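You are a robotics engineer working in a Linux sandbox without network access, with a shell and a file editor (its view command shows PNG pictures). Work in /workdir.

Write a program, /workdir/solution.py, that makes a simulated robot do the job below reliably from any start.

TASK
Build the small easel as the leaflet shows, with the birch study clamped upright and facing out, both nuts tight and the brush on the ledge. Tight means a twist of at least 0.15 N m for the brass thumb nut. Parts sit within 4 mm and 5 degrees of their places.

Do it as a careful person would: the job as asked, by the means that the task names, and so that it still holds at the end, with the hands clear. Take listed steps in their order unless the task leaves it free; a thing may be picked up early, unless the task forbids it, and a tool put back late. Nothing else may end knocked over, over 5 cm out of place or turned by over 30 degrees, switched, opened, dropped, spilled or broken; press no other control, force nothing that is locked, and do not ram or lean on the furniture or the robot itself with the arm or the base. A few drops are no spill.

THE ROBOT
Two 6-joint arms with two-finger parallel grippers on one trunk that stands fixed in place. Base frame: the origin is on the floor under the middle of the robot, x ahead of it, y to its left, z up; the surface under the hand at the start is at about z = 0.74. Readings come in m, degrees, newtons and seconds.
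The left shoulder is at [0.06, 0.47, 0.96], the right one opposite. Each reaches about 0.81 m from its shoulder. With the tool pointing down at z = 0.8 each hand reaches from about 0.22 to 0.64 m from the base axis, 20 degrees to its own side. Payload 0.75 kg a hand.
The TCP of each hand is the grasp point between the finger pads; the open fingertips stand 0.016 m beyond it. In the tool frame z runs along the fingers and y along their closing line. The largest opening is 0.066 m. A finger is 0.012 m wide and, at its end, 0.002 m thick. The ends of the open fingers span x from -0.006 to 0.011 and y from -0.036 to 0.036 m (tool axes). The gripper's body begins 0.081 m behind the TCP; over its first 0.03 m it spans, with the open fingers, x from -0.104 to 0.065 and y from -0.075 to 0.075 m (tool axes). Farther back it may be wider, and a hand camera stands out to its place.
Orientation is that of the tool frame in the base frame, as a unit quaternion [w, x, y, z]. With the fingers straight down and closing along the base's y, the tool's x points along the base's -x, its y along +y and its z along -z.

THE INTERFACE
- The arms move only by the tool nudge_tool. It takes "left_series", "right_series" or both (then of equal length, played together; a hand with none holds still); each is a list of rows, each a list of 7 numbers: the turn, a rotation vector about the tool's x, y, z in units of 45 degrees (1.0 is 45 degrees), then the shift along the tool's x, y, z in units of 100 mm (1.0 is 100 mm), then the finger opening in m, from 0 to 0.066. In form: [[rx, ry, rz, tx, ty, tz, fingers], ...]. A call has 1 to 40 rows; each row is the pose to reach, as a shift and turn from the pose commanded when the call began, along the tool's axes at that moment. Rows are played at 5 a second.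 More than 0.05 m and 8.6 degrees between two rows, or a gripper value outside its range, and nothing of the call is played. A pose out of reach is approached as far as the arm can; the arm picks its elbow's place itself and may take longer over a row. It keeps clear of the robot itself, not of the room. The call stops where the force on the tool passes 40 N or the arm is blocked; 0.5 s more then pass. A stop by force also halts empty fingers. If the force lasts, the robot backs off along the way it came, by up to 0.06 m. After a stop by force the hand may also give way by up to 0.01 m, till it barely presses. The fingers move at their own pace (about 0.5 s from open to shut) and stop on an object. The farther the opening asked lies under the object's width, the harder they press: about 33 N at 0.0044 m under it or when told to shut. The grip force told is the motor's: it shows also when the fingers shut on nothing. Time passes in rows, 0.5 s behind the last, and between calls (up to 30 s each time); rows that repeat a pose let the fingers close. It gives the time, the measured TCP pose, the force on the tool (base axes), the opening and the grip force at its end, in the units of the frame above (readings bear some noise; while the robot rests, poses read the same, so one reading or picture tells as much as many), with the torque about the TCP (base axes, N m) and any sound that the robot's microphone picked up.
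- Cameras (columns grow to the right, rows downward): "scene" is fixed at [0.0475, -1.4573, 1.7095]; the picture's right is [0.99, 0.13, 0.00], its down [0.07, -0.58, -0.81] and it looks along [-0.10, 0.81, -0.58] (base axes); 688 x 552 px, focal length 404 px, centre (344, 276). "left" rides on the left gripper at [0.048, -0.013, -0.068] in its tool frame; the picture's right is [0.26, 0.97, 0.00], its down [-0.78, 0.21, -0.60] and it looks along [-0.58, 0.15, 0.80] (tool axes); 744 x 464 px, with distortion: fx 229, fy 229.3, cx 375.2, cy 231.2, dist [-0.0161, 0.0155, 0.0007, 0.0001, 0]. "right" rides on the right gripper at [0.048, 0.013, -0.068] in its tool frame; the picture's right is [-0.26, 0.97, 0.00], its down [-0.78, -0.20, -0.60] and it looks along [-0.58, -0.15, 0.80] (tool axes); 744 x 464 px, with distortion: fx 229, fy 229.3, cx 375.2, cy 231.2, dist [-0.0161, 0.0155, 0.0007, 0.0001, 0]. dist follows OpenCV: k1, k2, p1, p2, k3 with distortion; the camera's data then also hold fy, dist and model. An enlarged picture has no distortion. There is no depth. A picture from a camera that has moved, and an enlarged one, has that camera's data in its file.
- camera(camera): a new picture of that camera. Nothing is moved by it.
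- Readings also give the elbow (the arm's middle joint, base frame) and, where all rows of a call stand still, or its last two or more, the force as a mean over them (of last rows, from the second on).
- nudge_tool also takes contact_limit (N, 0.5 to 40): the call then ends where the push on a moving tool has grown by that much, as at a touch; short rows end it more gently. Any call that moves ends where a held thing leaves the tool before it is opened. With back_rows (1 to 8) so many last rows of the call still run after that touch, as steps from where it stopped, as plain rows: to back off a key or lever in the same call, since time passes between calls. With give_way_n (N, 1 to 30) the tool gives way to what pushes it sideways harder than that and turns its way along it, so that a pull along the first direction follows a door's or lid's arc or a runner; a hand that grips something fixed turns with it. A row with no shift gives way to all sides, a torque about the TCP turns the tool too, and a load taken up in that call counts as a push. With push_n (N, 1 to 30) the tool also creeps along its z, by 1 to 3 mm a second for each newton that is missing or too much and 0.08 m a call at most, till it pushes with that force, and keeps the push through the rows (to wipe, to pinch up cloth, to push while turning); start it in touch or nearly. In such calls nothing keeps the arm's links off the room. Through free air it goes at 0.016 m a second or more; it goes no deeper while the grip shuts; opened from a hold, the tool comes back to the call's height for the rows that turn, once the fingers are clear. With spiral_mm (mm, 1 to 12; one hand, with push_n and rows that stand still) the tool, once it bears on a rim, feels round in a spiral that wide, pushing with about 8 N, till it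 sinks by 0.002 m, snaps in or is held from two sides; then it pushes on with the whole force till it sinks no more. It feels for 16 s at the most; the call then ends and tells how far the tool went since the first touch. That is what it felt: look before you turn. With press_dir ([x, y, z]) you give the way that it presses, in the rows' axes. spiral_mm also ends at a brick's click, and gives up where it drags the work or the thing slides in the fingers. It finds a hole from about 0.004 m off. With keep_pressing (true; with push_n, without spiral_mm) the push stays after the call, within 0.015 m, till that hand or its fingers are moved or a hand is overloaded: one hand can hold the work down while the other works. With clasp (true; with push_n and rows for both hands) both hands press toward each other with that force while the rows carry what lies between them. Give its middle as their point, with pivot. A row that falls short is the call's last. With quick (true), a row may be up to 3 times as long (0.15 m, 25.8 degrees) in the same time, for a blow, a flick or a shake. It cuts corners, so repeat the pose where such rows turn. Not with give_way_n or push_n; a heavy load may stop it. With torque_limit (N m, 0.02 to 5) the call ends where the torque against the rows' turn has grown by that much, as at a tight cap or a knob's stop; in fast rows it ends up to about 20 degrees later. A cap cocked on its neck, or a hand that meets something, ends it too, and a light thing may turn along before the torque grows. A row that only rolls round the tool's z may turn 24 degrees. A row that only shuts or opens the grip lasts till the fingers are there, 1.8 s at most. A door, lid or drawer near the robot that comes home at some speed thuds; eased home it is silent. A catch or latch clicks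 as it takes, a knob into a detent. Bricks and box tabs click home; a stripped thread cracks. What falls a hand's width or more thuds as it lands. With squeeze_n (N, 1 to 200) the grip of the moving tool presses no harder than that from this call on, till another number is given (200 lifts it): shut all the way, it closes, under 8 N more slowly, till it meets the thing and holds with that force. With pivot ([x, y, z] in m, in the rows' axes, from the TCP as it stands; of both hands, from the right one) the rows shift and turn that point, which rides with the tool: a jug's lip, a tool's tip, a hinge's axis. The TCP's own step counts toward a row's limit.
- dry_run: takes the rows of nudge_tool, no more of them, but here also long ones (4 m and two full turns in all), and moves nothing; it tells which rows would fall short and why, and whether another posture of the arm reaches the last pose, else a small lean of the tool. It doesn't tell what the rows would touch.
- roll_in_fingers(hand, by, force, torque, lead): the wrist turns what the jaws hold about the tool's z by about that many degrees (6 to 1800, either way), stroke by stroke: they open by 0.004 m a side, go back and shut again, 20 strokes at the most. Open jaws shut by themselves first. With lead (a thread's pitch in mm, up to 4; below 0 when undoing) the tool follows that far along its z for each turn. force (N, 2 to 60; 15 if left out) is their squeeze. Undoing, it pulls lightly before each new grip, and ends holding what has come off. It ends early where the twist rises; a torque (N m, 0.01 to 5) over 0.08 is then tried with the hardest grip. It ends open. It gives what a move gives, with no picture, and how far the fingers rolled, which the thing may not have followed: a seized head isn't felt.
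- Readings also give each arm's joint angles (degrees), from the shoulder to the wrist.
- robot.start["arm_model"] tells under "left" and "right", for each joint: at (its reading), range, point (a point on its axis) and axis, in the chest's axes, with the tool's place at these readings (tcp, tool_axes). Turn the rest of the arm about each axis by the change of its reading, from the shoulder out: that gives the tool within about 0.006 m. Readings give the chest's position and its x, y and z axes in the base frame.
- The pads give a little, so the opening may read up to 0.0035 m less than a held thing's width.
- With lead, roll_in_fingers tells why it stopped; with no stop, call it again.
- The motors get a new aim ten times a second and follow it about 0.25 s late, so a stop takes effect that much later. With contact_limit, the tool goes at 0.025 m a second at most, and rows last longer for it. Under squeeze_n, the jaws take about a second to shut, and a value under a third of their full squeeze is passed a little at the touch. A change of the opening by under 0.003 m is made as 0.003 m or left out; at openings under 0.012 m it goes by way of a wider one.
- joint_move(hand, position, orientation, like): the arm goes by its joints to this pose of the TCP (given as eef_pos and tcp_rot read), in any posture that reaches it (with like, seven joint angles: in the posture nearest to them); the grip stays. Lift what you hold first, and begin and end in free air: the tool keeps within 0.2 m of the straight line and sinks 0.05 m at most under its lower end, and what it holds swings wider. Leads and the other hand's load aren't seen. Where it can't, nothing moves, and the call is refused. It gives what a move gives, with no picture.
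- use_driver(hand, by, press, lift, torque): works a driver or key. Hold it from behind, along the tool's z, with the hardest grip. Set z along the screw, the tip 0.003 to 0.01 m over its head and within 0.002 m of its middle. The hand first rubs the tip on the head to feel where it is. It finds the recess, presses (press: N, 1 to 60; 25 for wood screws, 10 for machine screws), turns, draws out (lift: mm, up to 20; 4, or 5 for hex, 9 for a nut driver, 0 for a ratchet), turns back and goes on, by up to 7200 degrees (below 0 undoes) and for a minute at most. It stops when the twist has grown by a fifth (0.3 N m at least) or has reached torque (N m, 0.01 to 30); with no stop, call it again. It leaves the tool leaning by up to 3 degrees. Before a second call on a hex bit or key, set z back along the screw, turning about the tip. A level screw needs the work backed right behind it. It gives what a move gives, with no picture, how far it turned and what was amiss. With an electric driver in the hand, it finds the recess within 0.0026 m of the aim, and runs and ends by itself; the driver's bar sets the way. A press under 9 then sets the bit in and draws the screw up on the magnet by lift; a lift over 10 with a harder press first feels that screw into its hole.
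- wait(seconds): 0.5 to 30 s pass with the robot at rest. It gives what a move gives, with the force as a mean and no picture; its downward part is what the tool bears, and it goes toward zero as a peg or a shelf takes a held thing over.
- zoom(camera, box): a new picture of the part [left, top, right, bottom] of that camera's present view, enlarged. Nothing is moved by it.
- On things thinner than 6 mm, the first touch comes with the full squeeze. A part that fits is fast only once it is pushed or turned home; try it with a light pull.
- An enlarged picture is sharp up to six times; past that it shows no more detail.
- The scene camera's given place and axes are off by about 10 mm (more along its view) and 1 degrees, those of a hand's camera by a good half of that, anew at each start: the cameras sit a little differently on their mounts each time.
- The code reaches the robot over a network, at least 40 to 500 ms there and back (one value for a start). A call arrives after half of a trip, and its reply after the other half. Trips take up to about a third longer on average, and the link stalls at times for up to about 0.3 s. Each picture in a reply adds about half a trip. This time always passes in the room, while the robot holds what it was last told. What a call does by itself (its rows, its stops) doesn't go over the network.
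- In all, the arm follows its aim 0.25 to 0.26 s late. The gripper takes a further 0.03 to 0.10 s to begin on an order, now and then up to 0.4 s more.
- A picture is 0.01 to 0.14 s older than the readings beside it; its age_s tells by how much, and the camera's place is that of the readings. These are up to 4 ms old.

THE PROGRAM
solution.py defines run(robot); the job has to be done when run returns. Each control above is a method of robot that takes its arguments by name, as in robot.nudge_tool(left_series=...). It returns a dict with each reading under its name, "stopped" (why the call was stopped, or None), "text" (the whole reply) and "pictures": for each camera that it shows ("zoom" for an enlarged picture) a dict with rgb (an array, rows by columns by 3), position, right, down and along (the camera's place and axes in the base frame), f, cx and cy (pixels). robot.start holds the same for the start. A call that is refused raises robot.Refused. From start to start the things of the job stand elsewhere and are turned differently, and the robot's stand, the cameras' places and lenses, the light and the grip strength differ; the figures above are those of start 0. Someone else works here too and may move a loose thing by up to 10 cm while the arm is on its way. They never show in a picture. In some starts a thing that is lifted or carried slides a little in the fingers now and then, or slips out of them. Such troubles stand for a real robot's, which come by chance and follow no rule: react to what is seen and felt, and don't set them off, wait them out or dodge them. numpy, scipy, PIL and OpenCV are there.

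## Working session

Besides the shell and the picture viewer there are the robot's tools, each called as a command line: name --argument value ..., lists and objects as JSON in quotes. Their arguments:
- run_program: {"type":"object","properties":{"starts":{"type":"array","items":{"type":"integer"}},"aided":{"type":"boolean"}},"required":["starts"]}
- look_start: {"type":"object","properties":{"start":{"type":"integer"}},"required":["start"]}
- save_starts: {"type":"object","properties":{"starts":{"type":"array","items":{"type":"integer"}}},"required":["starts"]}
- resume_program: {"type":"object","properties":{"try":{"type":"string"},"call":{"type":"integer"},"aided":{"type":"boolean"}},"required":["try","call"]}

Start 0 reads:
clock: 0.0
left_eef_pos: [0.3703, 0.1943, 1.0208]
left_tcp_rot: [-0.008, 0.002, 1.0, 0.007]
left_ft_force: [0.3, 0.3, -0.1]
left_wrist_torque: [-0.01, -0.02, 0.0]
left_width: 0.0659
left_finger_force: 0.1
left_joint angles: [41.6, 11.9, 0.0, 82.1, 0.0, 87.2, 41.4]
left_elbow: [0.1501, 0.39, 1.2411]
right_eef_pos: [0.3301, -0.1247, 1.0495]
right_tcp_rot: [-0.007, -0.002, 1.0, -0.008]
right_ft_force: [-0.5, -0.4, -0.1]
right_wrist_torque: [0.04, 0.02, -0.03]
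right_width: 0.0659
right_finger_force: 0.1
right_joint angles: [51.9, 16.7, 0.0, 69.6, 0.1, 94.9, 51.7]
right_elbow: [0.148, -0.3569, 1.23]
chest position: [-0.0002, -0.0, 0.9601]
chest axes: [[1.0, 0.0, 0.0], [0.0, 1.0, 0.0], [0.0, 0.0, 1.0]]
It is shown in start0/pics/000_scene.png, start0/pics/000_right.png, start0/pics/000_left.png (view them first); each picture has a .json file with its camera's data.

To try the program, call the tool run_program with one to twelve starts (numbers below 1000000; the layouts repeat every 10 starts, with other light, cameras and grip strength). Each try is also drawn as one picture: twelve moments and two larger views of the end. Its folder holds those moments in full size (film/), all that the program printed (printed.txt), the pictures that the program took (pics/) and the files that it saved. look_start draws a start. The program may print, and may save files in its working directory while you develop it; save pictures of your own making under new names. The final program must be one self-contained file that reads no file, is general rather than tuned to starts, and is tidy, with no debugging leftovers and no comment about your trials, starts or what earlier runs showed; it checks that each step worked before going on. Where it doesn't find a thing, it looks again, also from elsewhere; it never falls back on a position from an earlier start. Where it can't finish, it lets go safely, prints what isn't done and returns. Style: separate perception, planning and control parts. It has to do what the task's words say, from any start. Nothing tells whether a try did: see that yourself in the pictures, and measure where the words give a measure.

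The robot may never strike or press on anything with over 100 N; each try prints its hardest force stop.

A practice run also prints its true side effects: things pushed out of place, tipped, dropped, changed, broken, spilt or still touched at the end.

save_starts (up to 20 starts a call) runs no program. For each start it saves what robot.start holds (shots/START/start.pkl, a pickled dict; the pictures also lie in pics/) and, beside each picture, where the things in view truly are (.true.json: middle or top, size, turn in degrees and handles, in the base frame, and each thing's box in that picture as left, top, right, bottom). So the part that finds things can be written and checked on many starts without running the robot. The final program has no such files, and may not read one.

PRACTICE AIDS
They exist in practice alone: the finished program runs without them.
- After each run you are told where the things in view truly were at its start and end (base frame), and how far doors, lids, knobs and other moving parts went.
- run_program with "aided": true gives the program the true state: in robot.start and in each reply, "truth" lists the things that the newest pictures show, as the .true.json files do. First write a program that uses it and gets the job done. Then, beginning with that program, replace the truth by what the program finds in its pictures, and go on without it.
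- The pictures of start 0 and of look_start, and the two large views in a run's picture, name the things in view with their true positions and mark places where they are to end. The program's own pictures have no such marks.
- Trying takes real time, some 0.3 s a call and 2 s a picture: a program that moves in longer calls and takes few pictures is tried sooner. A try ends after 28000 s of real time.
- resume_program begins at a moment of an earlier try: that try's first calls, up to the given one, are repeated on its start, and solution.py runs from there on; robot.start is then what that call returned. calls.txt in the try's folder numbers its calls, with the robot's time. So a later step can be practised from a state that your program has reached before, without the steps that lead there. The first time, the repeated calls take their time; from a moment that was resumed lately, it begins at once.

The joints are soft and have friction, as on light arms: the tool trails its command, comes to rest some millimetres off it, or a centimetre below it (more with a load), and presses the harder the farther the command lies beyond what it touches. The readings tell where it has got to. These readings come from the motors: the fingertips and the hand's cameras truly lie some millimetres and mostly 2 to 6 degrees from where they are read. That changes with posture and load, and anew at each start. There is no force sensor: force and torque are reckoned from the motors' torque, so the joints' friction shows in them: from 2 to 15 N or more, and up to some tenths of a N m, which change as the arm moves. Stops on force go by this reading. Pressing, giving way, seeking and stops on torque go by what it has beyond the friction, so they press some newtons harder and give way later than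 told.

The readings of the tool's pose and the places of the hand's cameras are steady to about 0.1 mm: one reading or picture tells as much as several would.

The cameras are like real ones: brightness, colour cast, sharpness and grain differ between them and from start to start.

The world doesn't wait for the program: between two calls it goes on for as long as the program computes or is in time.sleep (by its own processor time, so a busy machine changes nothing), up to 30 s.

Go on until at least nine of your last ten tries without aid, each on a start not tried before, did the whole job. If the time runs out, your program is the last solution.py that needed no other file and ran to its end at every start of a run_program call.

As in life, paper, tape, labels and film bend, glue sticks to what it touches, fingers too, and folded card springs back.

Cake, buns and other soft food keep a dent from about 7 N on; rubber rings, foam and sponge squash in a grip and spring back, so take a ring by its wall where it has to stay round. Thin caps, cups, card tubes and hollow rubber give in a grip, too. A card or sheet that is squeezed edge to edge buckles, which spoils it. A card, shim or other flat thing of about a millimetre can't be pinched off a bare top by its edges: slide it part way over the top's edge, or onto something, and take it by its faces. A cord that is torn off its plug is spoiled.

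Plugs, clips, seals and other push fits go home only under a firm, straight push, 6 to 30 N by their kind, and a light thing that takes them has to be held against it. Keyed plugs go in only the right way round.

```bash
cd /workdir; ls -laR . | head -50; cat start0/pics/*.json; nproc; free -g; python3 -c "import cv2, scipy, numpy; print(cv2.__version__, scipy.__version__, numpy.__version__)"
```

```text
.:
total 16
drwxr-xr-x  4 agent agent 4096 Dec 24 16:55 .
drwxr-xr-x 22 root  root  4096 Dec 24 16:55 ..
drwxr-xr-x  2 agent agent 4096 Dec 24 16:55 pics
drwxr-xr-x  3 agent agent 4096 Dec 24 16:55 start0

./pics:
total 8
drwxr-xr-x 2 agent agent 4096 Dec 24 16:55 .
drwxr-xr-x 4 agent agent 4096 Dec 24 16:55 ..

./start0:
total 12
drwxr-xr-x 3 agent agent 4096 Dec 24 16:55 .
drwxr-xr-x 4 agent agent 4096 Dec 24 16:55 ..
drwxr-xr-x 2 agent agent 4096 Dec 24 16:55 pics

./start0/pics:
total 1608
drwxr-xr-x 2 agent agent   4096 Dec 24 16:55 .
drwxr-xr-x 3 agent agent   4096 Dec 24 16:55 ..
-rw-r--r-- 1 agent agent    275 Jan  1  1970 000_left.json
-rw-r--r-- 1 agent agent 476038 Jan  1  1970 000_left.png
-rw-r--r-- 1 agent agent    279 Jan  1  1970 000_right.json
-rw-r--r-- 1 agent agent 534010 Jan  1  1970 000_right.png
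-rw-r--r-- 1 agent agent    198 Jan  1  1970 000_scene.json
-rw-r--r-- 1 agent agent 607348 Jan  1  1970 000_scene.png
{"position": [0.3226, 0.1811, 1.088], "right": [-0.2525, 0.9674, 0.0175], "down": [0.7855, 0.1943, 0.5877], "along": [0.5651, 0.1622, -0.8089], "f": 229.0, "cx": 375.2, "cy": 231.2, "fy": 229.3, "dist": [-0.0161, 0.0155, 0.0007, 0.0001, 0], "model": "radial", "age_s": 0.038}{"position": [0.2841, -0.1122, 1.1186], "right": [0.2524, 0.9675, -0.0192], "down": [0.7845, -0.1929, 0.5892], "along": [0.5664, -0.1637, -0.8077], "f": 229.0, "cx": 375.2, "cy": 231.2, "fy": 229.3, "dist": [-0.0161, 0.0155, 0.0007, 0.0001, 0], "model": "radial", "age_s": 0.029}{"position": [0.0475, -1.4573, 1.7095], "right": [0.9919, 0.1266, 0.0], "down": [0.0734, -0.5751, -0.8148], "along": [-0.1032, 0.8083, -0.5797], "f": 404.4, "cx": 344.0, "cy": 276.0, "age_s": 0.087}2
               total        used        free      shared  buff/cache   available
Mem:               3           0           3           0           0           3
Swap:              0           0           0
4.12.0 1.16.1 2.3.5
```

View /workdir/start0/pics/000_scene.png

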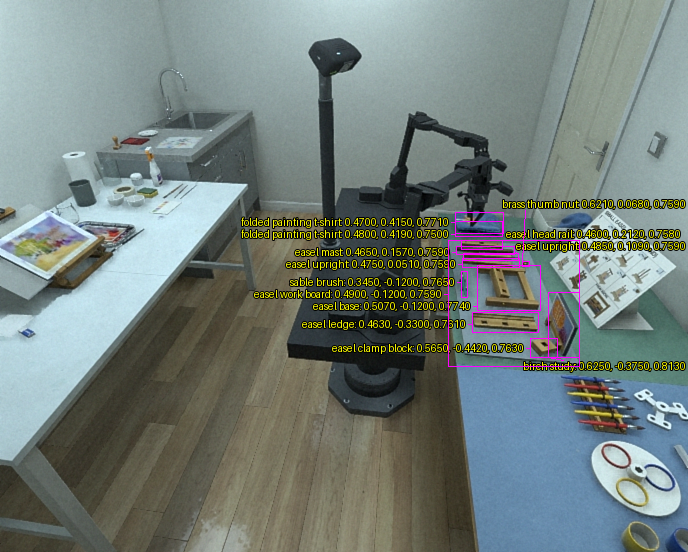

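View /workdir/start0/pics/000_right.png

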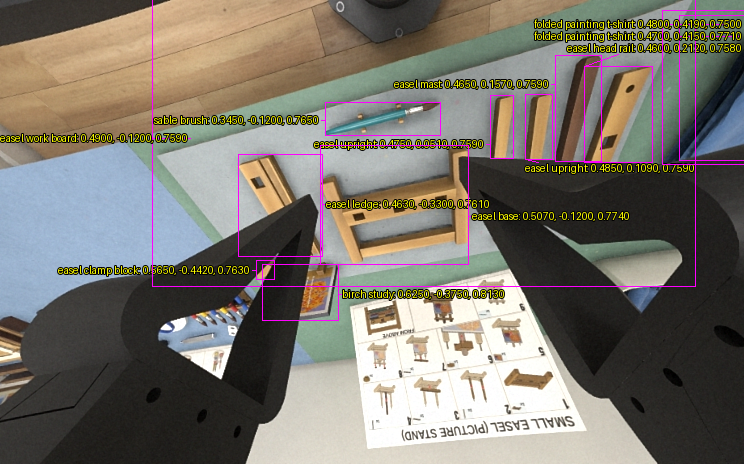

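View /workdir/start0/pics/000_left.png

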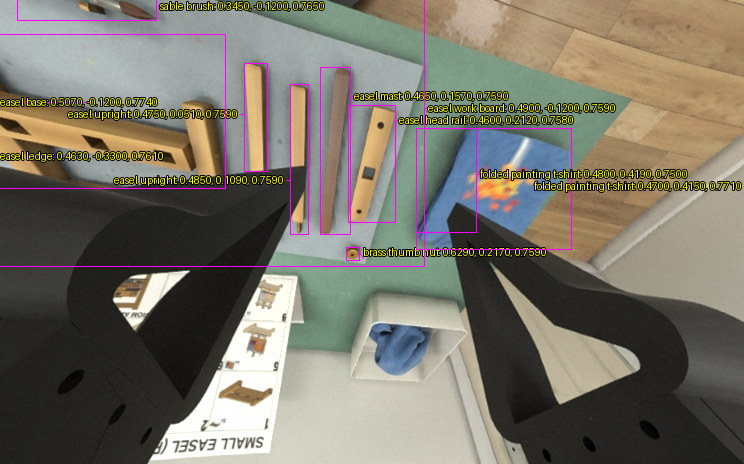

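save_starts --starts '[0,1,2,3,4,5,6,7,8,9]'

```text
shots/0: start.pkl, pics/000_scene.true.json, pics/000_right.true.json, pics/000_left.true.json
shots/1: start.pkl, pics/000_scene.true.json, pics/000_right.true.json, pics/000_left.true.json
shots/2: start.pkl, pics/000_scene.true.json, pics/000_right.true.json, pics/000_left.true.json
shots/3: start.pkl, pics/000_scene.true.json, pics/000_right.true.json, pics/000_left.true.json
shots/4: start.pkl, pics/000_scene.true.json, pics/000_right.true.json, pics/000_left.true.json
shots/5: start.pkl, pics/000_scene.true.json, pics/000_right.true.json, pics/000_left.true.json
shots/6: start.pkl, pics/000_scene.true.json, pics/000_right.true.json, pics/000_left.true.json
shots/7: start.pkl, pics/000_scene.true.json, pics/000_right.true.json, pics/000_left.true.json
shots/8: start.pkl, pics/000_scene.true.json, pics/000_right.true.json, pics/000_left.true.json
shots/9: start.pkl, pics/000_scene.true.json, pics/000_right.true.json, pics/000_left.true.json
```

```bash
cd /workdir; ls shots/0 shots/0/pics; cat shots/0/pics/000_scene.true.json; echo; python3 -c "
import pickle
d=pickle.load(open('shots/0/start.pkl','rb'))
for k,v in d.items():
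    if k=='pictures':
        for c,p in v.items(): print(c,{a:(b if a!='rgb' else b.shape) for a,b in p.items()})
    else: print(k,':',v)
"
```

```text
shots/0:
pics
start.pkl

shots/0/pics:
000_left.json
000_left.png
000_left.true.json
000_right.json
000_right.png
000_right.true.json
000_scene.json
000_scene.png
000_scene.true.json
{"time_s": 0.0, "things": [{"name": "easel upright", "centre": [0.475, 0.051, 0.759], "size": [0.018, 0.016, 0.231], "yaw": -92.0, "tilt": 90, "foot_top_z": [0.751, 0.767], "box": [462, 258, 519, 267]}, {"name": "easel upright", "centre": [0.485, 0.109, 0.759], "size": [0.018, 0.016, 0.231], "yaw": -88.0, "tilt": 90, "foot_top_z": [0.751, 0.767], "box": [463, 253, 518, 260]}, {"name": "easel mast", "centre": [0.465, 0.157, 0.759], "size": [0.018, 0.016, 0.25], "yaw": -89.0, "tilt": 90, "foot_top_z": [0.751, 0.767], "box": [456, 246, 514, 254]}, {"name": "easel ledge", "centre": [0.463, -0.33, 0.761], "size": [0.21, 0.058, 0.021], "yaw": -179.0, "tilt": 0, "foot_top_z": [0.751, 0.772], "box": [472, 312, 538, 332]}, {"name": "birch study", "centre": [0.625, -0.375, 0.813], "size": [0.18, 0.012, 0.125], "yaw": -90.0, "tilt": 0, "foot_top_z": [0.751, 0.876], "box": [548, 292, 579, 357]}, {"name": "easel clamp block", "centre": [0.565, -0.442, 0.763], "size": [0.05, 0.056, 0.025], "yaw": 113.0, "tilt": 0, "foot_top_z": [0.751, 0.776], "box": [530, 338, 557, 357]}, {"name": "easel head rail", "centre": [0.46, 0.212, 0.758], "size": [0.18, 0.03, 0.014], "yaw": -1.0, "tilt": 0, "foot_top_z": [0.751, 0.765], "box": [461, 240, 502, 249]}, {"name": "sable brush", "centre": [0.345, -0.12, 0.765], "size": [0.011, 0.011, 0.17], "yaw": -112.0, "tilt": 90, "foot_top_z": [0.76, 0.771], "box": [461, 271, 467, 297]}, {"name": "brass thumb nut", "centre": [0.629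, 0.217, 0.759], "size": [0.025, 0.025, 0.016], "yaw": -128.0, "tilt": 0, "foot_top_z": [0.751, 0.767]}, {"name": "brass thumb nut", "centre": [0.621, 0.068, 0.759], "size": [0.025, 0.025, 0.016], "yaw": -179.0, "tilt": 0, "foot_top_z": [0.751, 0.767], "box": [522, 261, 529, 266]}, {"name": "easel base", "centre": [0.507, -0.12, 0.774], "size": [0.238, 0.185, 0.046], "yaw": -90.0, "tilt": 0, "foot_top_z": [0.751, 0.797], "box": [477, 265, 540, 310]}, {"name": "easel work board", "centre": [0.49, -0.12, 0.759], "size": [0.74, 0.35, 0.039], "yaw": -90.0, "tilt": 0, "foot_top_z": [0.74, 0.779], "box": [448, 240, 579, 366]}, {"name": "folded painting t-shirt", "centre": [0.47, 0.415, 0.771], "size": [0.189, 0.229, 0.021], "yaw": -89.0, "tilt": 0, "foot_top_z": [0.761, 0.782], "box": [455, 212, 503, 233]}, {"name": "folded painting t-shirt", "centre": [0.48, 0.419, 0.75], "size": [0.189, 0.229, 0.021], "yaw": -91.0, "tilt": 0, "foot_top_z": [0.738, 0.762], "box": [455, 221, 502, 236]}]}
stopped : None
text : clock: 0.0
left_eef_pos: [0.3703, 0.1943, 1.0208]
left_tcp_rot: [-0.008, 0.002, 1.0, 0.007]
left_ft_force: [0.3, 0.3, -0.1]
left_wrist_torque: [-0.01, -0.02, 0.0]
left_width: 0.0659
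left_finger_force: 0.1
left_joint angles: [41.6, 11.9, 0.0, 82.1, 0.0, 87.2, 41.4]
left_elbow: [0.1501, 0.39, 1.2411]
right_eef_pos: [0.3301, -0.1247, 1.0495]
right_tcp_rot: [-0.007, -0.002, 1.0, -0.008]
right_ft_force: [-0.5, -0.4, -0.1]
right_wrist_torque: [0.04, 0.02, -0.03]
right_width: 0.0659
right_finger_force: 0.1
right_joint angles: [51.9, 16.7, 0.0, 69.6, 0.1, 94.9, 51.7]
right_elbow: [0.148, -0.3569, 1.23]
chest position: [-0.0002, -0.0, 0.9601]
chest axes: [[1.0, 0.0, 0.0], [0.0, 1.0, 0.0], [0.0, 0.0, 1.0]]
clock : 0.0
left_eef_pos : [0.3703, 0.1943, 1.0208]
left_tcp_rot : [-0.008, 0.002, 1.0, 0.007]
left_ft_force : [0.3, 0.3, -0.1]
left_wrist_torque : [-0.01, -0.02, 0.0]
left_width : 0.0659
left_finger_force : 0.1
left_joint angles : [41.6, 11.9, 0.0, 82.1, 0.0, 87.2, 41.4]
left_elbow : [0.1501, 0.39, 1.2411]
right_eef_pos : [0.3301, -0.1247, 1.0495]
right_tcp_rot : [-0.007, -0.002, 1.0, -0.008]
right_ft_force : [-0.5, -0.4, -0.1]
right_wrist_torque : [0.04, 0.02, -0.03]
right_width : 0.0659
right_finger_force : 0.1
right_joint angles : [51.9, 16.7, 0.0, 69.6, 0.1, 94.9, 51.7]
right_elbow : [0.148, -0.3569, 1.23]
chest position : [-0.0002, -0.0, 0.9601]
chest axes : [[1.0, 0.0, 0.0], [0.0, 1.0, 0.0], [0.0, 0.0, 1.0]]
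scene {'position': array([ 0.0475, -1.4573,  1.7095]), 'right': array([0.9919, 0.1266, 0.    ]), 'down': array([ 0.0734, -0.5751, -0.8148]), 'along': array([-0.1032,  0.8083, -0.5797]), 'f': 404.4, 'cx': 344.0, 'cy': 276.0, 'age_s': 0.087, 'rgb': (552, 688, 3)}
right {'position': array([ 0.2841, -0.1122,  1.1186]), 'right': array([ 0.2524,  0.9675, -0.0192]), 'down': array([ 0.7845, -0.1929,  0.5892]), 'along': array([ 0.5664, -0.1637, -0.8077]), 'f': 229.0, 'cx': 375.2, 'cy': 231.2, 'fy': 229.3, 'dist': array([-0.0161,  0.0155,  0.0007,  0.0001,  0.    ]), 'model': 'radial', 'age_s': 0.029, 'rgb': (464, 744, 3)}
left {'position': array([0.3226, 0.1811, 1.088 ]), 'right': array([-0.2525,  0.9674,  0.0175]), 'down': array([0.7855, 0.1943, 0.5877]), 'along': array([ 0.5651,  0.1622, -0.8089]), 'f': 229.0, 'cx': 375.2, 'cy': 231.2, 'fy': 229.3, 'dist': array([-0.0161,  0.0155,  0.0007,  0.0001,  0.    ]), 'model': 'radial', 'age_s': 0.038, 'rgb': (464, 744, 3)}
arm_model : {'left': {'at': [41.63, 11.87, 0.0, 82.14, 0.01, 87.21, 41.39], 'range': [[-175.0, 175.0], [-104.0, 70.0], [0.0, 0.0], [2.0, 178.0], [-175.0, 175.0], [-105.0, 126.0], [-175.0, 175.0]], 'point': [[0.06, 0.47, -0.0481], [0.06, 0.47, 0.0], [0.06, 0.47, 0.0], [0.1497, 0.3903, 0.2813], [0.2988, 0.2577, 0.2674], [0.3734, 0.1915, 0.2604], [0.3717, 0.1929, 0.1556]], 'axis': [[0.0, 0.0, -1.0], [0.6644, 0.7474, 0.0], [0.0, 0.0, 0.0], [0.6644, 0.7474, 0.0], [-0.7456, 0.6627, 0.0699], [0.6643, 0.7474, -0.0001], [0.0159, -0.014, 0.9998]], 'slides': [False, False, False, False, False, False, False], 'tcp': [0.3703, 0.1943, 0.0607], 'tool_axes': [[-0.9999, 0.0033, 0.0152], [0.0036, 0.9999, 0.0139], [-0.0151, 0.014, -0.9998]]}, 'right': {'at': [51.93, 16.72, 0.0, 69.62, 0.06, 94.91, 51.67], 'range': [[-175.0, 175.0], [-104.0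, 70.0], [0.0, 0.0], [2.0, 178.0], [-175.0, 175.0], [-105.0, 126.0], [-175.0, 175.0]], 'point': [[0.06, -0.47, -0.048], [0.06, -0.47, 0.0], [0.06, -0.47, 0.0], [0.1484, -0.3572, 0.2702], [0.2715, -0.2, 0.2829], [0.333, -0.1215, 0.2893], [0.3315, -0.1232, 0.1846]], 'axis': [[0.0, 0.0, 1.0], [-0.7872, 0.6167, 0.0], [0.0, 0.0, 0.0], [-0.7872, 0.6167, 0.0], [0.6154, 0.7856, 0.0638], [-0.7873, 0.6166, 0.0011], [-0.0144, -0.0166, -0.9998]], 'slides': [False, False, False, False, False, False, False], 'tcp': [0.3302, -0.1248, 0.0896], 'tool_axes': [[-0.9999, -0.0037, 0.0136], [-0.0039, 0.9999, -0.0166], [-0.0136, -0.0166, -0.9998]]}}
```

```bash
cd /workdir; cat > solution.py <<'E'
import pickle
def run(robot):
    r=robot.zoom(camera="right", box=[340,270,600,455])
    print(r['text']); print({k:(v if k!='rgb' else v.shape) for k,v in r['pictures']['zoom'].items()})
    robot.zoom(camera="scene", box=[560,200,688,335])
    robot.zoom(camera="scene", box=[440,230,600,370])
    robot.zoom(camera="right", box=[230,140,480,330])
    robot.zoom(camera="left", box=[220,40,420,280])
    print(robot.start.get('truth'))
    print(dir(robot))
E
for s in 0 1 2 3 4 5 6 7 8 9; do python3 - <<E
import json
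T={}
for c in ['scene','left','right']:
    for t in json.load(open('shots/$s/pics/000_%s.true.json'%c))['things']:
        T[(t['name'],tuple(t['centre']))]=t
print('--- $s')
for k,t in sorted(T.items()): print(t['name'],t['centre'],t['size'],t['yaw'],t['tilt'],t['foot_top_z'], {a:b for a,b in t.items() if a not in ('name','centre','size','yaw','tilt','foot_top_z','box')})
E
done
```

```text
--- 0
birch study [0.625, -0.375, 0.813] [0.18, 0.012, 0.125] -90.0 0 [0.751, 0.876] {}
brass thumb nut [0.621, 0.068, 0.759] [0.025, 0.025, 0.016] -179.0 0 [0.751, 0.767] {}
brass thumb nut [0.629, 0.217, 0.759] [0.025, 0.025, 0.016] -128.0 0 [0.751, 0.767] {}
easel base [0.507, -0.12, 0.774] [0.238, 0.185, 0.046] -90.0 0 [0.751, 0.797] {}
easel clamp block [0.565, -0.442, 0.763] [0.05, 0.056, 0.025] 113.0 0 [0.751, 0.776] {}
easel head rail [0.46, 0.212, 0.758] [0.18, 0.03, 0.014] -1.0 0 [0.751, 0.765] {}
easel ledge [0.463, -0.33, 0.761] [0.21, 0.058, 0.021] -179.0 0 [0.751, 0.772] {}
easel mast [0.465, 0.157, 0.759] [0.018, 0.016, 0.25] -89.0 90 [0.751, 0.767] {}
easel upright [0.475, 0.051, 0.759] [0.018, 0.016, 0.231] -92.0 90 [0.751, 0.767] {}
easel upright [0.485, 0.109, 0.759] [0.018, 0.016, 0.231] -88.0 90 [0.751, 0.767] {}
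easel work board [0.49, -0.12, 0.759] [0.74, 0.35, 0.039] -90.0 0 [0.74, 0.779] {}
folded painting t-shirt [0.47, 0.415, 0.771] [0.189, 0.229, 0.021] -89.0 0 [0.761, 0.782] {}
folded painting t-shirt [0.48, 0.419, 0.75] [0.189, 0.229, 0.021] -91.0 0 [0.738, 0.762] {}
sable brush [0.345, -0.12, 0.765] [0.011, 0.011, 0.17] -112.0 90 [0.76, 0.771] {}
--- 1
birch study [0.575, -0.325, 0.813] [0.18, 0.012, 0.125] -90.0 0 [0.751, 0.876] {}
brass thumb nut [0.625, 0.13, 0.752] [0.025, 0.025, 0.016] -89.0 50 [0.737, 0.766] {}
easel base [0.457, -0.07, 0.774] [0.238, 0.185, 0.046] -90.0 0 [0.751, 0.797] {}
easel clamp block [0.432, -0.358, 0.763] [0.05, 0.056, 0.025] 95.0 0 [0.751, 0.776] {}
easel head rail [0.376, 0.279, 0.758] [0.18, 0.03, 0.014] -6.0 0 [0.751, 0.765] {}
easel ledge [0.444, -0.265, 0.761] [0.21, 0.058, 0.021] -177.0 0 [0.751, 0.772] {}
easel mast [0.415, 0.207, 0.759] [0.018, 0.016, 0.25] -89.0 90 [0.751, 0.767] {}
easel upright [0.425, 0.101, 0.759] [0.018, 0.016, 0.231] -92.0 90 [0.751, 0.767] {}
easel upright [0.435, 0.159, 0.759] [0.018, 0.016, 0.231] -88.0 90 [0.751, 0.767] {}
easel work board [0.44, -0.07, 0.759] [0.74, 0.35, 0.039] -90.0 0 [0.74, 0.779] {}
folded painting t-shirt [0.42, 0.465, 0.771] [0.189, 0.229, 0.021] -89.0 0 [0.761, 0.782] {}
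folded painting t-shirt [0.43, 0.469, 0.75] [0.189, 0.229, 0.021] -91.0 0 [0.738, 0.762] {}
sable brush [0.295, -0.07, 0.765] [0.011, 0.011, 0.17] -110.0 90 [0.76, 0.771] {}
--- 2
birch study [0.625, -0.325, 0.813] [0.18, 0.012, 0.125] -90.0 0 [0.751, 0.876] {}
brass thumb nut [0.372, 0.046, 0.759] [0.025, 0.025, 0.016] -84.0 0 [0.751, 0.767] {}
brass thumb nut [0.673, 0.243, 0.752] [0.025, 0.025, 0.016] 85.0 66 [0.735, 0.769] {}
easel base [0.507, -0.07, 0.774] [0.238, 0.185, 0.046] -90.0 0 [0.751, 0.797] {}
easel clamp block [0.493, -0.419, 0.763] [0.05, 0.056, 0.025] -13.0 0 [0.751, 0.776] {}
easel head rail [0.46, 0.262, 0.758] [0.18, 0.03, 0.014] -1.0 0 [0.751, 0.765] {}
easel ledge [0.352, -0.338, 0.761] [0.21, 0.058, 0.021] -102.0 0 [0.751, 0.772] {}
easel mast [0.465, 0.207, 0.759] [0.018, 0.016, 0.25] -89.0 90 [0.751, 0.767] {}
easel upright [0.475, 0.101, 0.759] [0.018, 0.016, 0.231] -92.0 90 [0.751, 0.767] {}
easel upright [0.485, 0.159, 0.759] [0.018, 0.016, 0.231] -88.0 90 [0.751, 0.767] {}
easel work board [0.49, -0.07, 0.759] [0.74, 0.35, 0.039] -90.0 0 [0.74, 0.779] {}
folded painting t-shirt [0.47, 0.465, 0.771] [0.189, 0.229, 0.021] -89.0 0 [0.761, 0.782] {}
sable brush [0.345, -0.07, 0.765] [0.011, 0.011, 0.17] -94.0 90 [0.76, 0.771] {}
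--- 3
birch study [0.625, -0.275, 0.813] [0.18, 0.012, 0.125] -90.0 0 [0.751, 0.876] {}
brass thumb nut [0.655, 0.118, 0.759] [0.025, 0.025, 0.016] 71.0 0 [0.751, 0.767] {}
brass thumb nut [0.656, 0.227, 0.759] [0.025, 0.025, 0.016] -164.0 0 [0.751, 0.767] {}
easel base [0.507, -0.02, 0.774] [0.238, 0.185, 0.046] -90.0 0 [0.751, 0.797] {}
easel clamp block [0.384, -0.393, 0.759] [0.05, 0.056, 0.025] -35.0 12 [0.74, 0.778] {}
easel head rail [0.46, 0.312, 0.758] [0.18, 0.03, 0.014] -1.0 0 [0.751, 0.765] {}
easel ledge [0.407, -0.23, 0.761] [0.21, 0.058, 0.021] -21.0 0 [0.751, 0.772] {}
easel mast [0.465, 0.257, 0.759] [0.018, 0.016, 0.25] -89.0 90 [0.751, 0.767] {}
easel upright [0.475, 0.151, 0.759] [0.018, 0.016, 0.231] -92.0 90 [0.751, 0.767] {}
easel upright [0.485, 0.209, 0.759] [0.018, 0.016, 0.231] -88.0 90 [0.751, 0.767] {}
easel work board [0.49, -0.02, 0.759] [0.74, 0.35, 0.039] -90.0 0 [0.74, 0.779] {}
folded painting t-shirt [0.47, 0.515, 0.771] [0.189, 0.229, 0.021] -89.0 0 [0.761, 0.782] {}
folded painting t-shirt [0.48, 0.519, 0.75] [0.189, 0.229, 0.021] -91.0 0 [0.738, 0.762] {}
sable brush [0.345, -0.02, 0.765] [0.011, 0.011, 0.17] -107.0 90 [0.76, 0.771] {}
--- 4
birch study [0.625, -0.275, 0.813] [0.18, 0.012, 0.125] -90.0 0 [0.751, 0.876] {}
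brass thumb nut [0.634, 0.204, 0.759] [0.025, 0.025, 0.016] -67.0 0 [0.751, 0.767] {}
brass thumb nut [0.661, 0.132, 0.759] [0.025, 0.025, 0.016] 148.0 0 [0.751, 0.767] {}
easel base [0.507, -0.02, 0.774] [0.238, 0.185, 0.046] -90.0 0 [0.751, 0.797] {}
easel clamp block [0.572, -0.311, 0.763] [0.05, 0.056, 0.025] 15.0 0 [0.751, 0.776] {}
easel head rail [0.443, 0.327, 0.758] [0.18, 0.03, 0.014] 178.0 0 [0.751, 0.765] {}
easel ledge [0.337, -0.31, 0.761] [0.21, 0.058, 0.021] -93.0 0 [0.751, 0.772] {}
easel mast [0.465, 0.257, 0.759] [0.018, 0.016, 0.25] -89.0 90 [0.751, 0.767] {}
easel upright [0.475, 0.151, 0.759] [0.018, 0.016, 0.231] -92.0 90 [0.751, 0.767] {}
easel upright [0.485, 0.209, 0.759] [0.018, 0.016, 0.231] -88.0 90 [0.751, 0.767] {}
easel work board [0.49, -0.02, 0.759] [0.74, 0.35, 0.039] -90.0 0 [0.74, 0.779] {}
folded painting t-shirt [0.47, 0.515, 0.771] [0.189, 0.229, 0.021] -89.0 0 [0.761, 0.782] {}
folded painting t-shirt [0.48, 0.519, 0.75] [0.189, 0.229, 0.021] -91.0 0 [0.738, 0.762] {}
sable brush [0.345, -0.02, 0.765] [0.011, 0.011, 0.17] -106.0 90 [0.76, 0.771] {}
--- 5
birch study [0.575, -0.375, 0.813] [0.18, 0.012, 0.125] -90.0 0 [0.751, 0.876] {}
brass thumb nut [0.325, 0.214, 0.759] [0.025, 0.025, 0.016] 86.0 0 [0.751, 0.767] {}
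brass thumb nut [0.582, 0.014, 0.759] [0.025, 0.025, 0.016] 165.0 0 [0.751, 0.767] {}
easel base [0.457, -0.12, 0.774] [0.238, 0.185, 0.046] -90.0 0 [0.751, 0.797] {}
easel clamp block [0.339, -0.421, 0.763] [0.05, 0.056, 0.025] 13.0 0 [0.751, 0.776] {}
easel head rail [0.476, 0.202, 0.758] [0.18, 0.03, 0.014] 178.0 0 [0.751, 0.765] {}
easel ledge [0.405, -0.334, 0.761] [0.21, 0.058, 0.021] 1.0 0 [0.751, 0.772] {}
easel mast [0.415, 0.157, 0.759] [0.018, 0.016, 0.25] -89.0 90 [0.751, 0.767] {}
easel upright [0.425, 0.051, 0.759] [0.018, 0.016, 0.231] -92.0 90 [0.751, 0.767] {}
easel upright [0.435, 0.109, 0.759] [0.018, 0.016, 0.231] -88.0 90 [0.751, 0.767] {}
easel work board [0.44, -0.12, 0.759] [0.74, 0.35, 0.039] -90.0 0 [0.74, 0.779] {}
folded painting t-shirt [0.42, 0.415, 0.771] [0.189, 0.229, 0.021] -89.0 0 [0.761, 0.782] {}
folded painting t-shirt [0.43, 0.419, 0.75] [0.189, 0.229, 0.021] -91.0 0 [0.738, 0.762] {}
sable brush [0.295, -0.12, 0.765] [0.011, 0.011, 0.17] -104.0 90 [0.76, 0.771] {}
--- 6
birch study [0.675, -0.275, 0.813] [0.18, 0.012, 0.125] -90.0 0 [0.751, 0.876] {}
brass thumb nut [0.416, 0.34, 0.759] [0.025, 0.025, 0.016] 169.0 0 [0.751, 0.767] {}
brass thumb nut [0.697, 0.331, 0.759] [0.025, 0.025, 0.016] -173.0 0 [0.751, 0.767] {}
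easel base [0.557, -0.02, 0.774] [0.238, 0.185, 0.046] -90.0 0 [0.751, 0.797] {}
easel clamp block [0.443, -0.383, 0.759] [0.05, 0.056, 0.025] -15.0 12 [0.74, 0.778] {}
easel head rail [0.569, 0.347, 0.758] [0.18, 0.03, 0.014] 177.0 0 [0.751, 0.765] {}
easel ledge [0.523, -0.238, 0.761] [0.21, 0.058, 0.021] 158.0 0 [0.751, 0.772] {}
easel mast [0.515, 0.257, 0.759] [0.018, 0.016, 0.25] -89.0 90 [0.751, 0.767] {}
easel upright [0.525, 0.151, 0.759] [0.018, 0.016, 0.231] -92.0 90 [0.751, 0.767] {}
easel upright [0.535, 0.209, 0.759] [0.018, 0.016, 0.231] -88.0 90 [0.751, 0.767] {}
easel work board [0.54, -0.02, 0.759] [0.74, 0.35, 0.039] -90.0 0 [0.74, 0.779] {}
folded painting t-shirt [0.52, 0.515, 0.771] [0.189, 0.229, 0.021] -89.0 0 [0.761, 0.782] {}
folded painting t-shirt [0.53, 0.519, 0.75] [0.189, 0.229, 0.021] -91.0 0 [0.738, 0.762] {}
sable brush [0.395, -0.02, 0.765] [0.011, 0.011, 0.17] -105.0 90 [0.76, 0.771] {}
--- 7
birch study [0.575, -0.325, 0.813] [0.18, 0.012, 0.125] -90.0 0 [0.751, 0.876] {}
brass thumb nut [0.607, 0.179, 0.759] [0.025, 0.025, 0.016] 5.0 0 [0.751, 0.767] {}
brass thumb nut [0.627, -0.096, 0.752] [0.025, 0.025, 0.016] -88.0 90 [0.734, 0.77] {}
easel base [0.458, -0.07, 0.774] [0.238, 0.185, 0.046] -90.0 0 [0.751, 0.797] {}
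easel clamp block [0.347, -0.451, 0.761] [0.05, 0.056, 0.025] 67.0 15 [0.74, 0.782] {}
easel head rail [0.41, 0.262, 0.758] [0.18, 0.03, 0.014] -1.0 0 [0.751, 0.765] {}
easel ledge [0.405, -0.284, 0.761] [0.21, 0.058, 0.021] 1.0 0 [0.751, 0.772] {}
easel mast [0.415, 0.207, 0.759] [0.018, 0.016, 0.25] -89.0 90 [0.751, 0.767] {}
easel upright [0.425, 0.101, 0.759] [0.018, 0.016, 0.231] -92.0 90 [0.751, 0.767] {}
easel upright [0.435, 0.159, 0.759] [0.018, 0.016, 0.231] -88.0 90 [0.751, 0.767] {}
easel work board [0.44, -0.07, 0.759] [0.74, 0.35, 0.039] -90.0 0 [0.74, 0.779] {}
folded painting t-shirt [0.42, 0.465, 0.771] [0.189, 0.229, 0.021] -89.0 0 [0.761, 0.782] {}
folded painting t-shirt [0.43, 0.47, 0.75] [0.189, 0.229, 0.021] -91.0 0 [0.738, 0.762] {}
sable brush [0.295, -0.07, 0.765] [0.011, 0.011, 0.17] -107.0 90 [0.76, 0.771] {}
--- 8
birch study [0.625, -0.275, 0.813] [0.18, 0.012, 0.125] -90.0 0 [0.751, 0.876] {}
brass thumb nut [0.569, 0.324, 0.759] [0.025, 0.025, 0.016] -157.0 0 [0.751, 0.767] {}
brass thumb nut [0.659, 0.143, 0.759] [0.025, 0.025, 0.016] 126.0 0 [0.751, 0.767] {}
easel base [0.507, -0.02, 0.774] [0.238, 0.185, 0.046] -90.0 0 [0.751, 0.797] {}
easel clamp block [0.519, -0.344, 0.763] [0.05, 0.056, 0.025] 127.0 0 [0.751, 0.776] {}
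easel head rail [0.45, 0.332, 0.758] [0.18, 0.03, 0.014] -162.0 0 [0.751, 0.765] {}
easel ledge [0.405, -0.228, 0.761] [0.21, 0.058, 0.021] -17.0 0 [0.751, 0.772] {}
easel mast [0.465, 0.257, 0.759] [0.018, 0.016, 0.25] -89.0 90 [0.751, 0.767] {}
easel upright [0.475, 0.151, 0.759] [0.018, 0.016, 0.231] -92.0 90 [0.751, 0.767] {}
easel upright [0.485, 0.209, 0.759] [0.018, 0.016, 0.231] -88.0 90 [0.751, 0.767] {}
easel work board [0.49, -0.02, 0.759] [0.74, 0.35, 0.039] -90.0 0 [0.74, 0.779] {}
folded painting t-shirt [0.47, 0.515, 0.771] [0.189, 0.229, 0.021] -89.0 0 [0.761, 0.782] {}
folded painting t-shirt [0.48, 0.519, 0.75] [0.189, 0.229, 0.021] -91.0 0 [0.738, 0.762] {}
sable brush [0.345, -0.02, 0.765] [0.011, 0.011, 0.17] -107.0 90 [0.76, 0.771] {}
--- 9
birch study [0.575, -0.325, 0.813] [0.18, 0.012, 0.125] -90.0 0 [0.751, 0.876] {}
brass thumb nut [0.582, -0.095, 0.759] [0.025, 0.025, 0.016] 54.0 0 [0.751, 0.767] {}
easel base [0.458, -0.07, 0.774] [0.238, 0.185, 0.046] -90.0 0 [0.751, 0.797] {}
easel clamp block [0.311, -0.389, 0.763] [0.05, 0.056, 0.025] 147.0 0 [0.751, 0.776] {}
easel head rail [0.41, 0.262, 0.758] [0.18, 0.03, 0.014] -1.0 0 [0.751, 0.765] {}
easel leaflet [0.805, -0.118, 0.873] [0.42, 0.193, 0.265] -104.0 0 [0.74, 1.005] {}
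easel ledge [0.412, -0.246, 0.761] [0.21, 0.058, 0.021] -7.0 0 [0.751, 0.772] {}
easel mast [0.415, 0.207, 0.759] [0.018, 0.016, 0.25] -89.0 90 [0.751, 0.767] {}
easel upright [0.425, 0.101, 0.759] [0.018, 0.016, 0.231] -92.0 90 [0.751, 0.767] {}
easel upright [0.435, 0.159, 0.759] [0.018, 0.016, 0.231] -88.0 90 [0.751, 0.767] {}
easel work board [0.44, -0.07, 0.759] [0.74, 0.35, 0.039] -90.0 0 [0.74, 0.779] {}
folded painting t-shirt [0.42, 0.465, 0.771] [0.189, 0.229, 0.021] -89.0 0 [0.761, 0.782] {}
folded painting t-shirt [0.43, 0.47, 0.75] [0.189, 0.229, 0.021] -91.0 0 [0.738, 0.762] {}
sable brush [0.295, -0.07, 0.765] [0.011, 0.011, 0.17] -110.0 90 [0.76, 0.771] {}
```

run_program --starts '[0]' --aided true

```text
start 0: the program ran to its end; ended at 0 s after 5 calls; force stops 0; side effects: none; picture: runs/002_start0/film.png
truly, at the start (base frame, m): easel upright middle [0.475, 0.051, 0.759], turned -92.0 degrees; easel upright middle [0.485, 0.109, 0.759], turned -88.0 degrees; easel mast middle [0.465, 0.157, 0.759], turned -89.0 degrees; easel ledge middle [0.463, -0.33, 0.761], turned -179.0 degrees; birch study middle [0.625, -0.375, 0.813], turned -90.0 degrees; easel clamp block middle [0.565, -0.442, 0.763], turned 113.0 degrees; easel head rail middle [0.46, 0.212, 0.758], turned -1.0 degrees; sable brush middle [0.345, -0.12, 0.765], turned -112.0 degrees; brass thumb nut middle [0.629, 0.217, 0.759], turned -128.0 degrees; brass thumb nut middle [0.621, 0.068, 0.759], turned -179.0 degrees; easel base middle [0.507, -0.12, 0.774], turned -90.0 degrees; easel work board middle [0.49, -0.12, 0.759], turned -90.0 degrees; folded painting t-shirt middle [0.47, 0.415, 0.771], turned -89.0 degrees; folded painting t-shirt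 middle [0.48, 0.419, 0.75], turned -91.0 degrees
truly, at the end (base frame, m): easel upright middle [0.475, 0.051, 0.759], turned -92.0 degrees; easel upright middle [0.485, 0.109, 0.759], turned -88.0 degrees; easel mast middle [0.465, 0.157, 0.759], turned -89.0 degrees; easel ledge middle [0.463, -0.33, 0.761], turned -179.0 degrees; birch study middle [0.625, -0.375, 0.813], turned -90.0 degrees; easel clamp block middle [0.565, -0.442, 0.763], turned 113.0 degrees; easel head rail middle [0.46, 0.212, 0.758], turned -1.0 degrees; sable brush middle [0.345, -0.12, 0.765], turned -112.0 degrees; brass thumb nut middle [0.629, 0.217, 0.759], turned -128.0 degrees; brass thumb nut middle [0.621, 0.068, 0.759], turned -179.0 degrees; easel base middle [0.507, -0.12, 0.774], turned -90.0 degrees; easel work board middle [0.49, -0.12, 0.759], turned -90.0 degrees; folded painting t-shirt middle [0.47, 0.415, 0.771], turned -89.0 degrees; folded painting t-shirt middle [0.48, 0.419, 0.75], turned -91.0 degrees
 upright', 'centre': [0.475, 0.051, 0.759], 'size': [0.018, 0.016, 0.231], 'yaw': -92.0, 'tilt': 90, 'foot_top_z': [0.751, 0.767]}, {'name': 'easel upright', 'centre': [0.485, 0.109, 0.759], 'size': [0.018, 0.016, 0.231], 'yaw': -88.0, 'tilt': 90, 'foot_top_z': [0.751, 0.767]}, {'name': 'easel mast', 'centre': [0.465, 0.157, 0.759], 'size': [0.018, 0.016, 0.25], 'yaw': -89.0, 'tilt': 90, 'foot_top_z': [0.751, 0.767]}, {'name': 'easel ledge', 'centre': [0.463, -0.33, 0.761], 'size': [0.21, 0.058, 0.021], 'yaw': -179.0, 'tilt': 0, 'foot_top_z': [0.751, 0.772]}, {'name': 'birch study', 'centre': [0.625, -0.375, 0.813], 'size': [0.18, 0.012, 0.125], 'yaw': -90.0, 'tilt': 0, 'foot_top_z': [0.751, 0.876]}, {'name': 'easel clamp block', 'centre': [0.565, -0.442, 0.763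], 'size': [0.05, 0.056, 0.025], 'yaw': 113.0, 'tilt': 0, 'foot_top_z': [0.751, 0.776]}, {'name': 'easel head rail', 'centre': [0.46, 0.212, 0.758], 'size': [0.18, 0.03, 0.014], 'yaw': -1.0, 'tilt': 0, 'foot_top_z': [0.751, 0.765]}, {'name': 'sable brush', 'centre': [0.345, -0.12, 0.765], 'size': [0.011, 0.011, 0.17], 'yaw': -112.0, 'tilt': 90, 'foot_top_z': [0.76, 0.771]}, {'name': 'brass thumb nut', 'centre': [0.629, 0.217, 0.759], 'size': [0.025, 0.025, 0.016], 'yaw': -128.0, 'tilt': 0, 'foot_top_z': [0.751, 0.767]}, {'name': 'brass thumb nut', 'centre': [0.621, 0.068, 0.759], 'size': [0.025, 0.025, 0.016], 'yaw': -179.0, 'tilt': 0, 'foot_top_z': [0.751, 0.767]}, {'name': 'easel base', 'centre': [0.507, -0.12, 0.774], 'size': [0.238, 0.185, 0.046], 'yaw': -90.0, 'tilt': 0, 'foot_top_z': [0.751, 0.797]}, {'name': 'easel work board', 'centre': [0.49, -0.12, 0.759], 'size': [0.74, 0.35, 0.039], 'yaw': -90.0, 'tilt': 0, 'foot_top_z': [0.74, 0.779]}, {'name': 'folded painting t-shirt', 'centre': [0.47, 0.415, 0.771], 'size': [0.189, 0.229, 0.021], 'yaw': -89.0, 'tilt': 0, 'foot_top_z': [0.761, 0.782]}, {'name': 'folded painting t-shirt', 'centre': [0.48, 0.419, 0.75], 'size': [0.189, 0.229, 0.021], 'yaw': -91.0, 'tilt': 0, 'foot_top_z': [0.738, 0.762]}]
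['Refused', '__class__', '__delattr__', '__dict__', '__dir__', '__doc__', '__eq__', '__firstlineno__', '__format__', '__ge__', '__getattr__', '__getattribute__', '__getstate__', '__gt__', '__hash__', '__init__', '__init_subclass__', '__le__', '__lt__', '__module__', '__ne__', '__new__', '__reduce__', '__reduce_ex__', '__repr__', '__setattr__', '__sizeof__', '__static_attributes__', '__str__', '__subclasshook__', '__weakref__', '_answer', '_n', 'start']
```

```bash
cd /workdir; ls -R runs/002_start0; head -c 1500 runs/002_start0/printed.txt; cat runs/002_start0/calls.txt
```

```text
runs/002_start0:
calls.txt
film
film.png
pics
printed.txt
solution.py

runs/002_start0/film:
00_0s.png
01_0s.png
02_0s.png
03_0s.png
04_0s.png
05_0s.png
06_0s.png
07_0s.png
08_0s.png
09_0s.png
10_0s.png
11_0s.png

runs/002_start0/pics:
000_left.json
000_left.png
000_right.json
000_right.png
000_scene.json
000_scene.png
001_zoom.json
001_zoom.png
002_zoom.json
002_zoom.png
003_zoom.json
003_zoom.png
004_zoom.json
004_zoom.png
005_zoom.json
005_zoom.png
2.50 times; it has an f, cx and cy of its own
{'position': array([ 0.2841, -0.1122,  1.1186]), 'right': array([ 0.2524,  0.9675, -0.0192]), 'down': array([ 0.7845, -0.1929,  0.5892]), 'along': array([ 0.5664, -0.1637, -0.8077]), 'f': 572.7, 'cx': 134.8, 'cy': -96.6, 'age_s': 0.022, 'rgb': (462, 744, 3)}
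[{'name': 'easel upright', 'centre': [0.475, 0.051, 0.759], 'size': [0.018, 0.016, 0.231], 'yaw': -92.0, 'tilt': 90, 'foot_top_z': [0.751, 0.767]}, {'name': 'easel upright', 'centre': [0.485, 0.109, 0.759], 'size': [0.018, 0.016, 0.231], 'yaw': -88.0, 'tilt': 90, 'foot_top_z': [0.751, 0.767]}, {'name': 'easel mast', 'centre': [0.465, 0.157, 0.759], 'size': [0.018, 0.016, 0.25], 'yaw': -89.0, 'tilt': 90, 'foot_top_z': [0.751, 0.767]}, {'name': 'easel ledge', 'centre': [0.463, -0.33, 0.761], 'size': [0.21, 0.058, 0.021], 'yaw': -179.0, 'tilt': 0, 'foot_top_z': [0.751, 0.772]}, {'name': 'birch study', 'centre': [0.625, -0.375, 0.813], 'size': [0.18, 0.012, 0.125], 'yaw': -90.0, 'tilt': 0, 'foot_top_z': [0.751, 0.876]}, {'name': 'easel clamp block', 'centre': [0.565, -0.442, 0.763], 'size': [0.05, 0.056, 0.025], 'yaw': 113.0, 'tilt': 0, 'foot_top_z': [0.751, 0.776]}, {'name': 'easel head rail', 'centre': [0.46, 0.212, 0.758], 'size': [0.18, 0.03, 0.014], 'yaw': -1.0, 'tilt': 0, 'foot_top_z': [0.751, 0.765]}, {'name': 'sable brush', 'centre': [0.345, -0.12, 0.765], 'size': [0.011, 0.011, 0.17], 'yaw': -112.0, 'tilt': 90, 'foot_top_z': [0.76, 0.771]}, {'name': 'brass thumb nut', 'ce1 0.1 s zoom
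2 0.1 s zoom
3 0.2 s zoom
4 0.3 s zoom
5 0.4 s zoom
```

View /workdir/runs/002_start0/film.png

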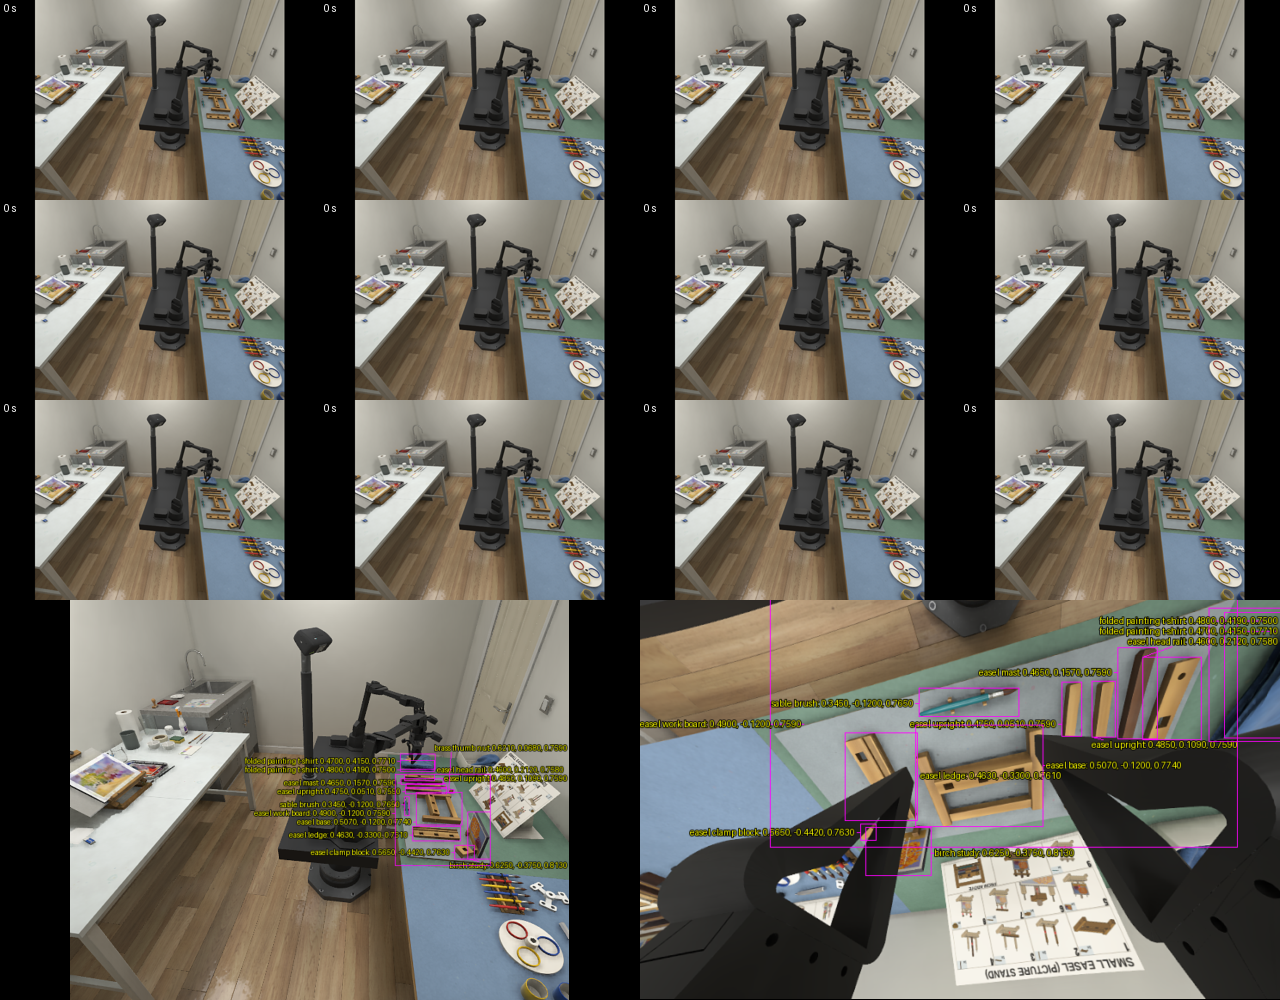

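```bash
cd /workdir; python3 -c "
from PIL import Image
i=Image.open('runs/002_start0/pics/001_zoom.png').rotate(180).resize((1488,924),Image.LANCZOS); i.save('pics/leaf.png')"
```

```text
(no output)
```

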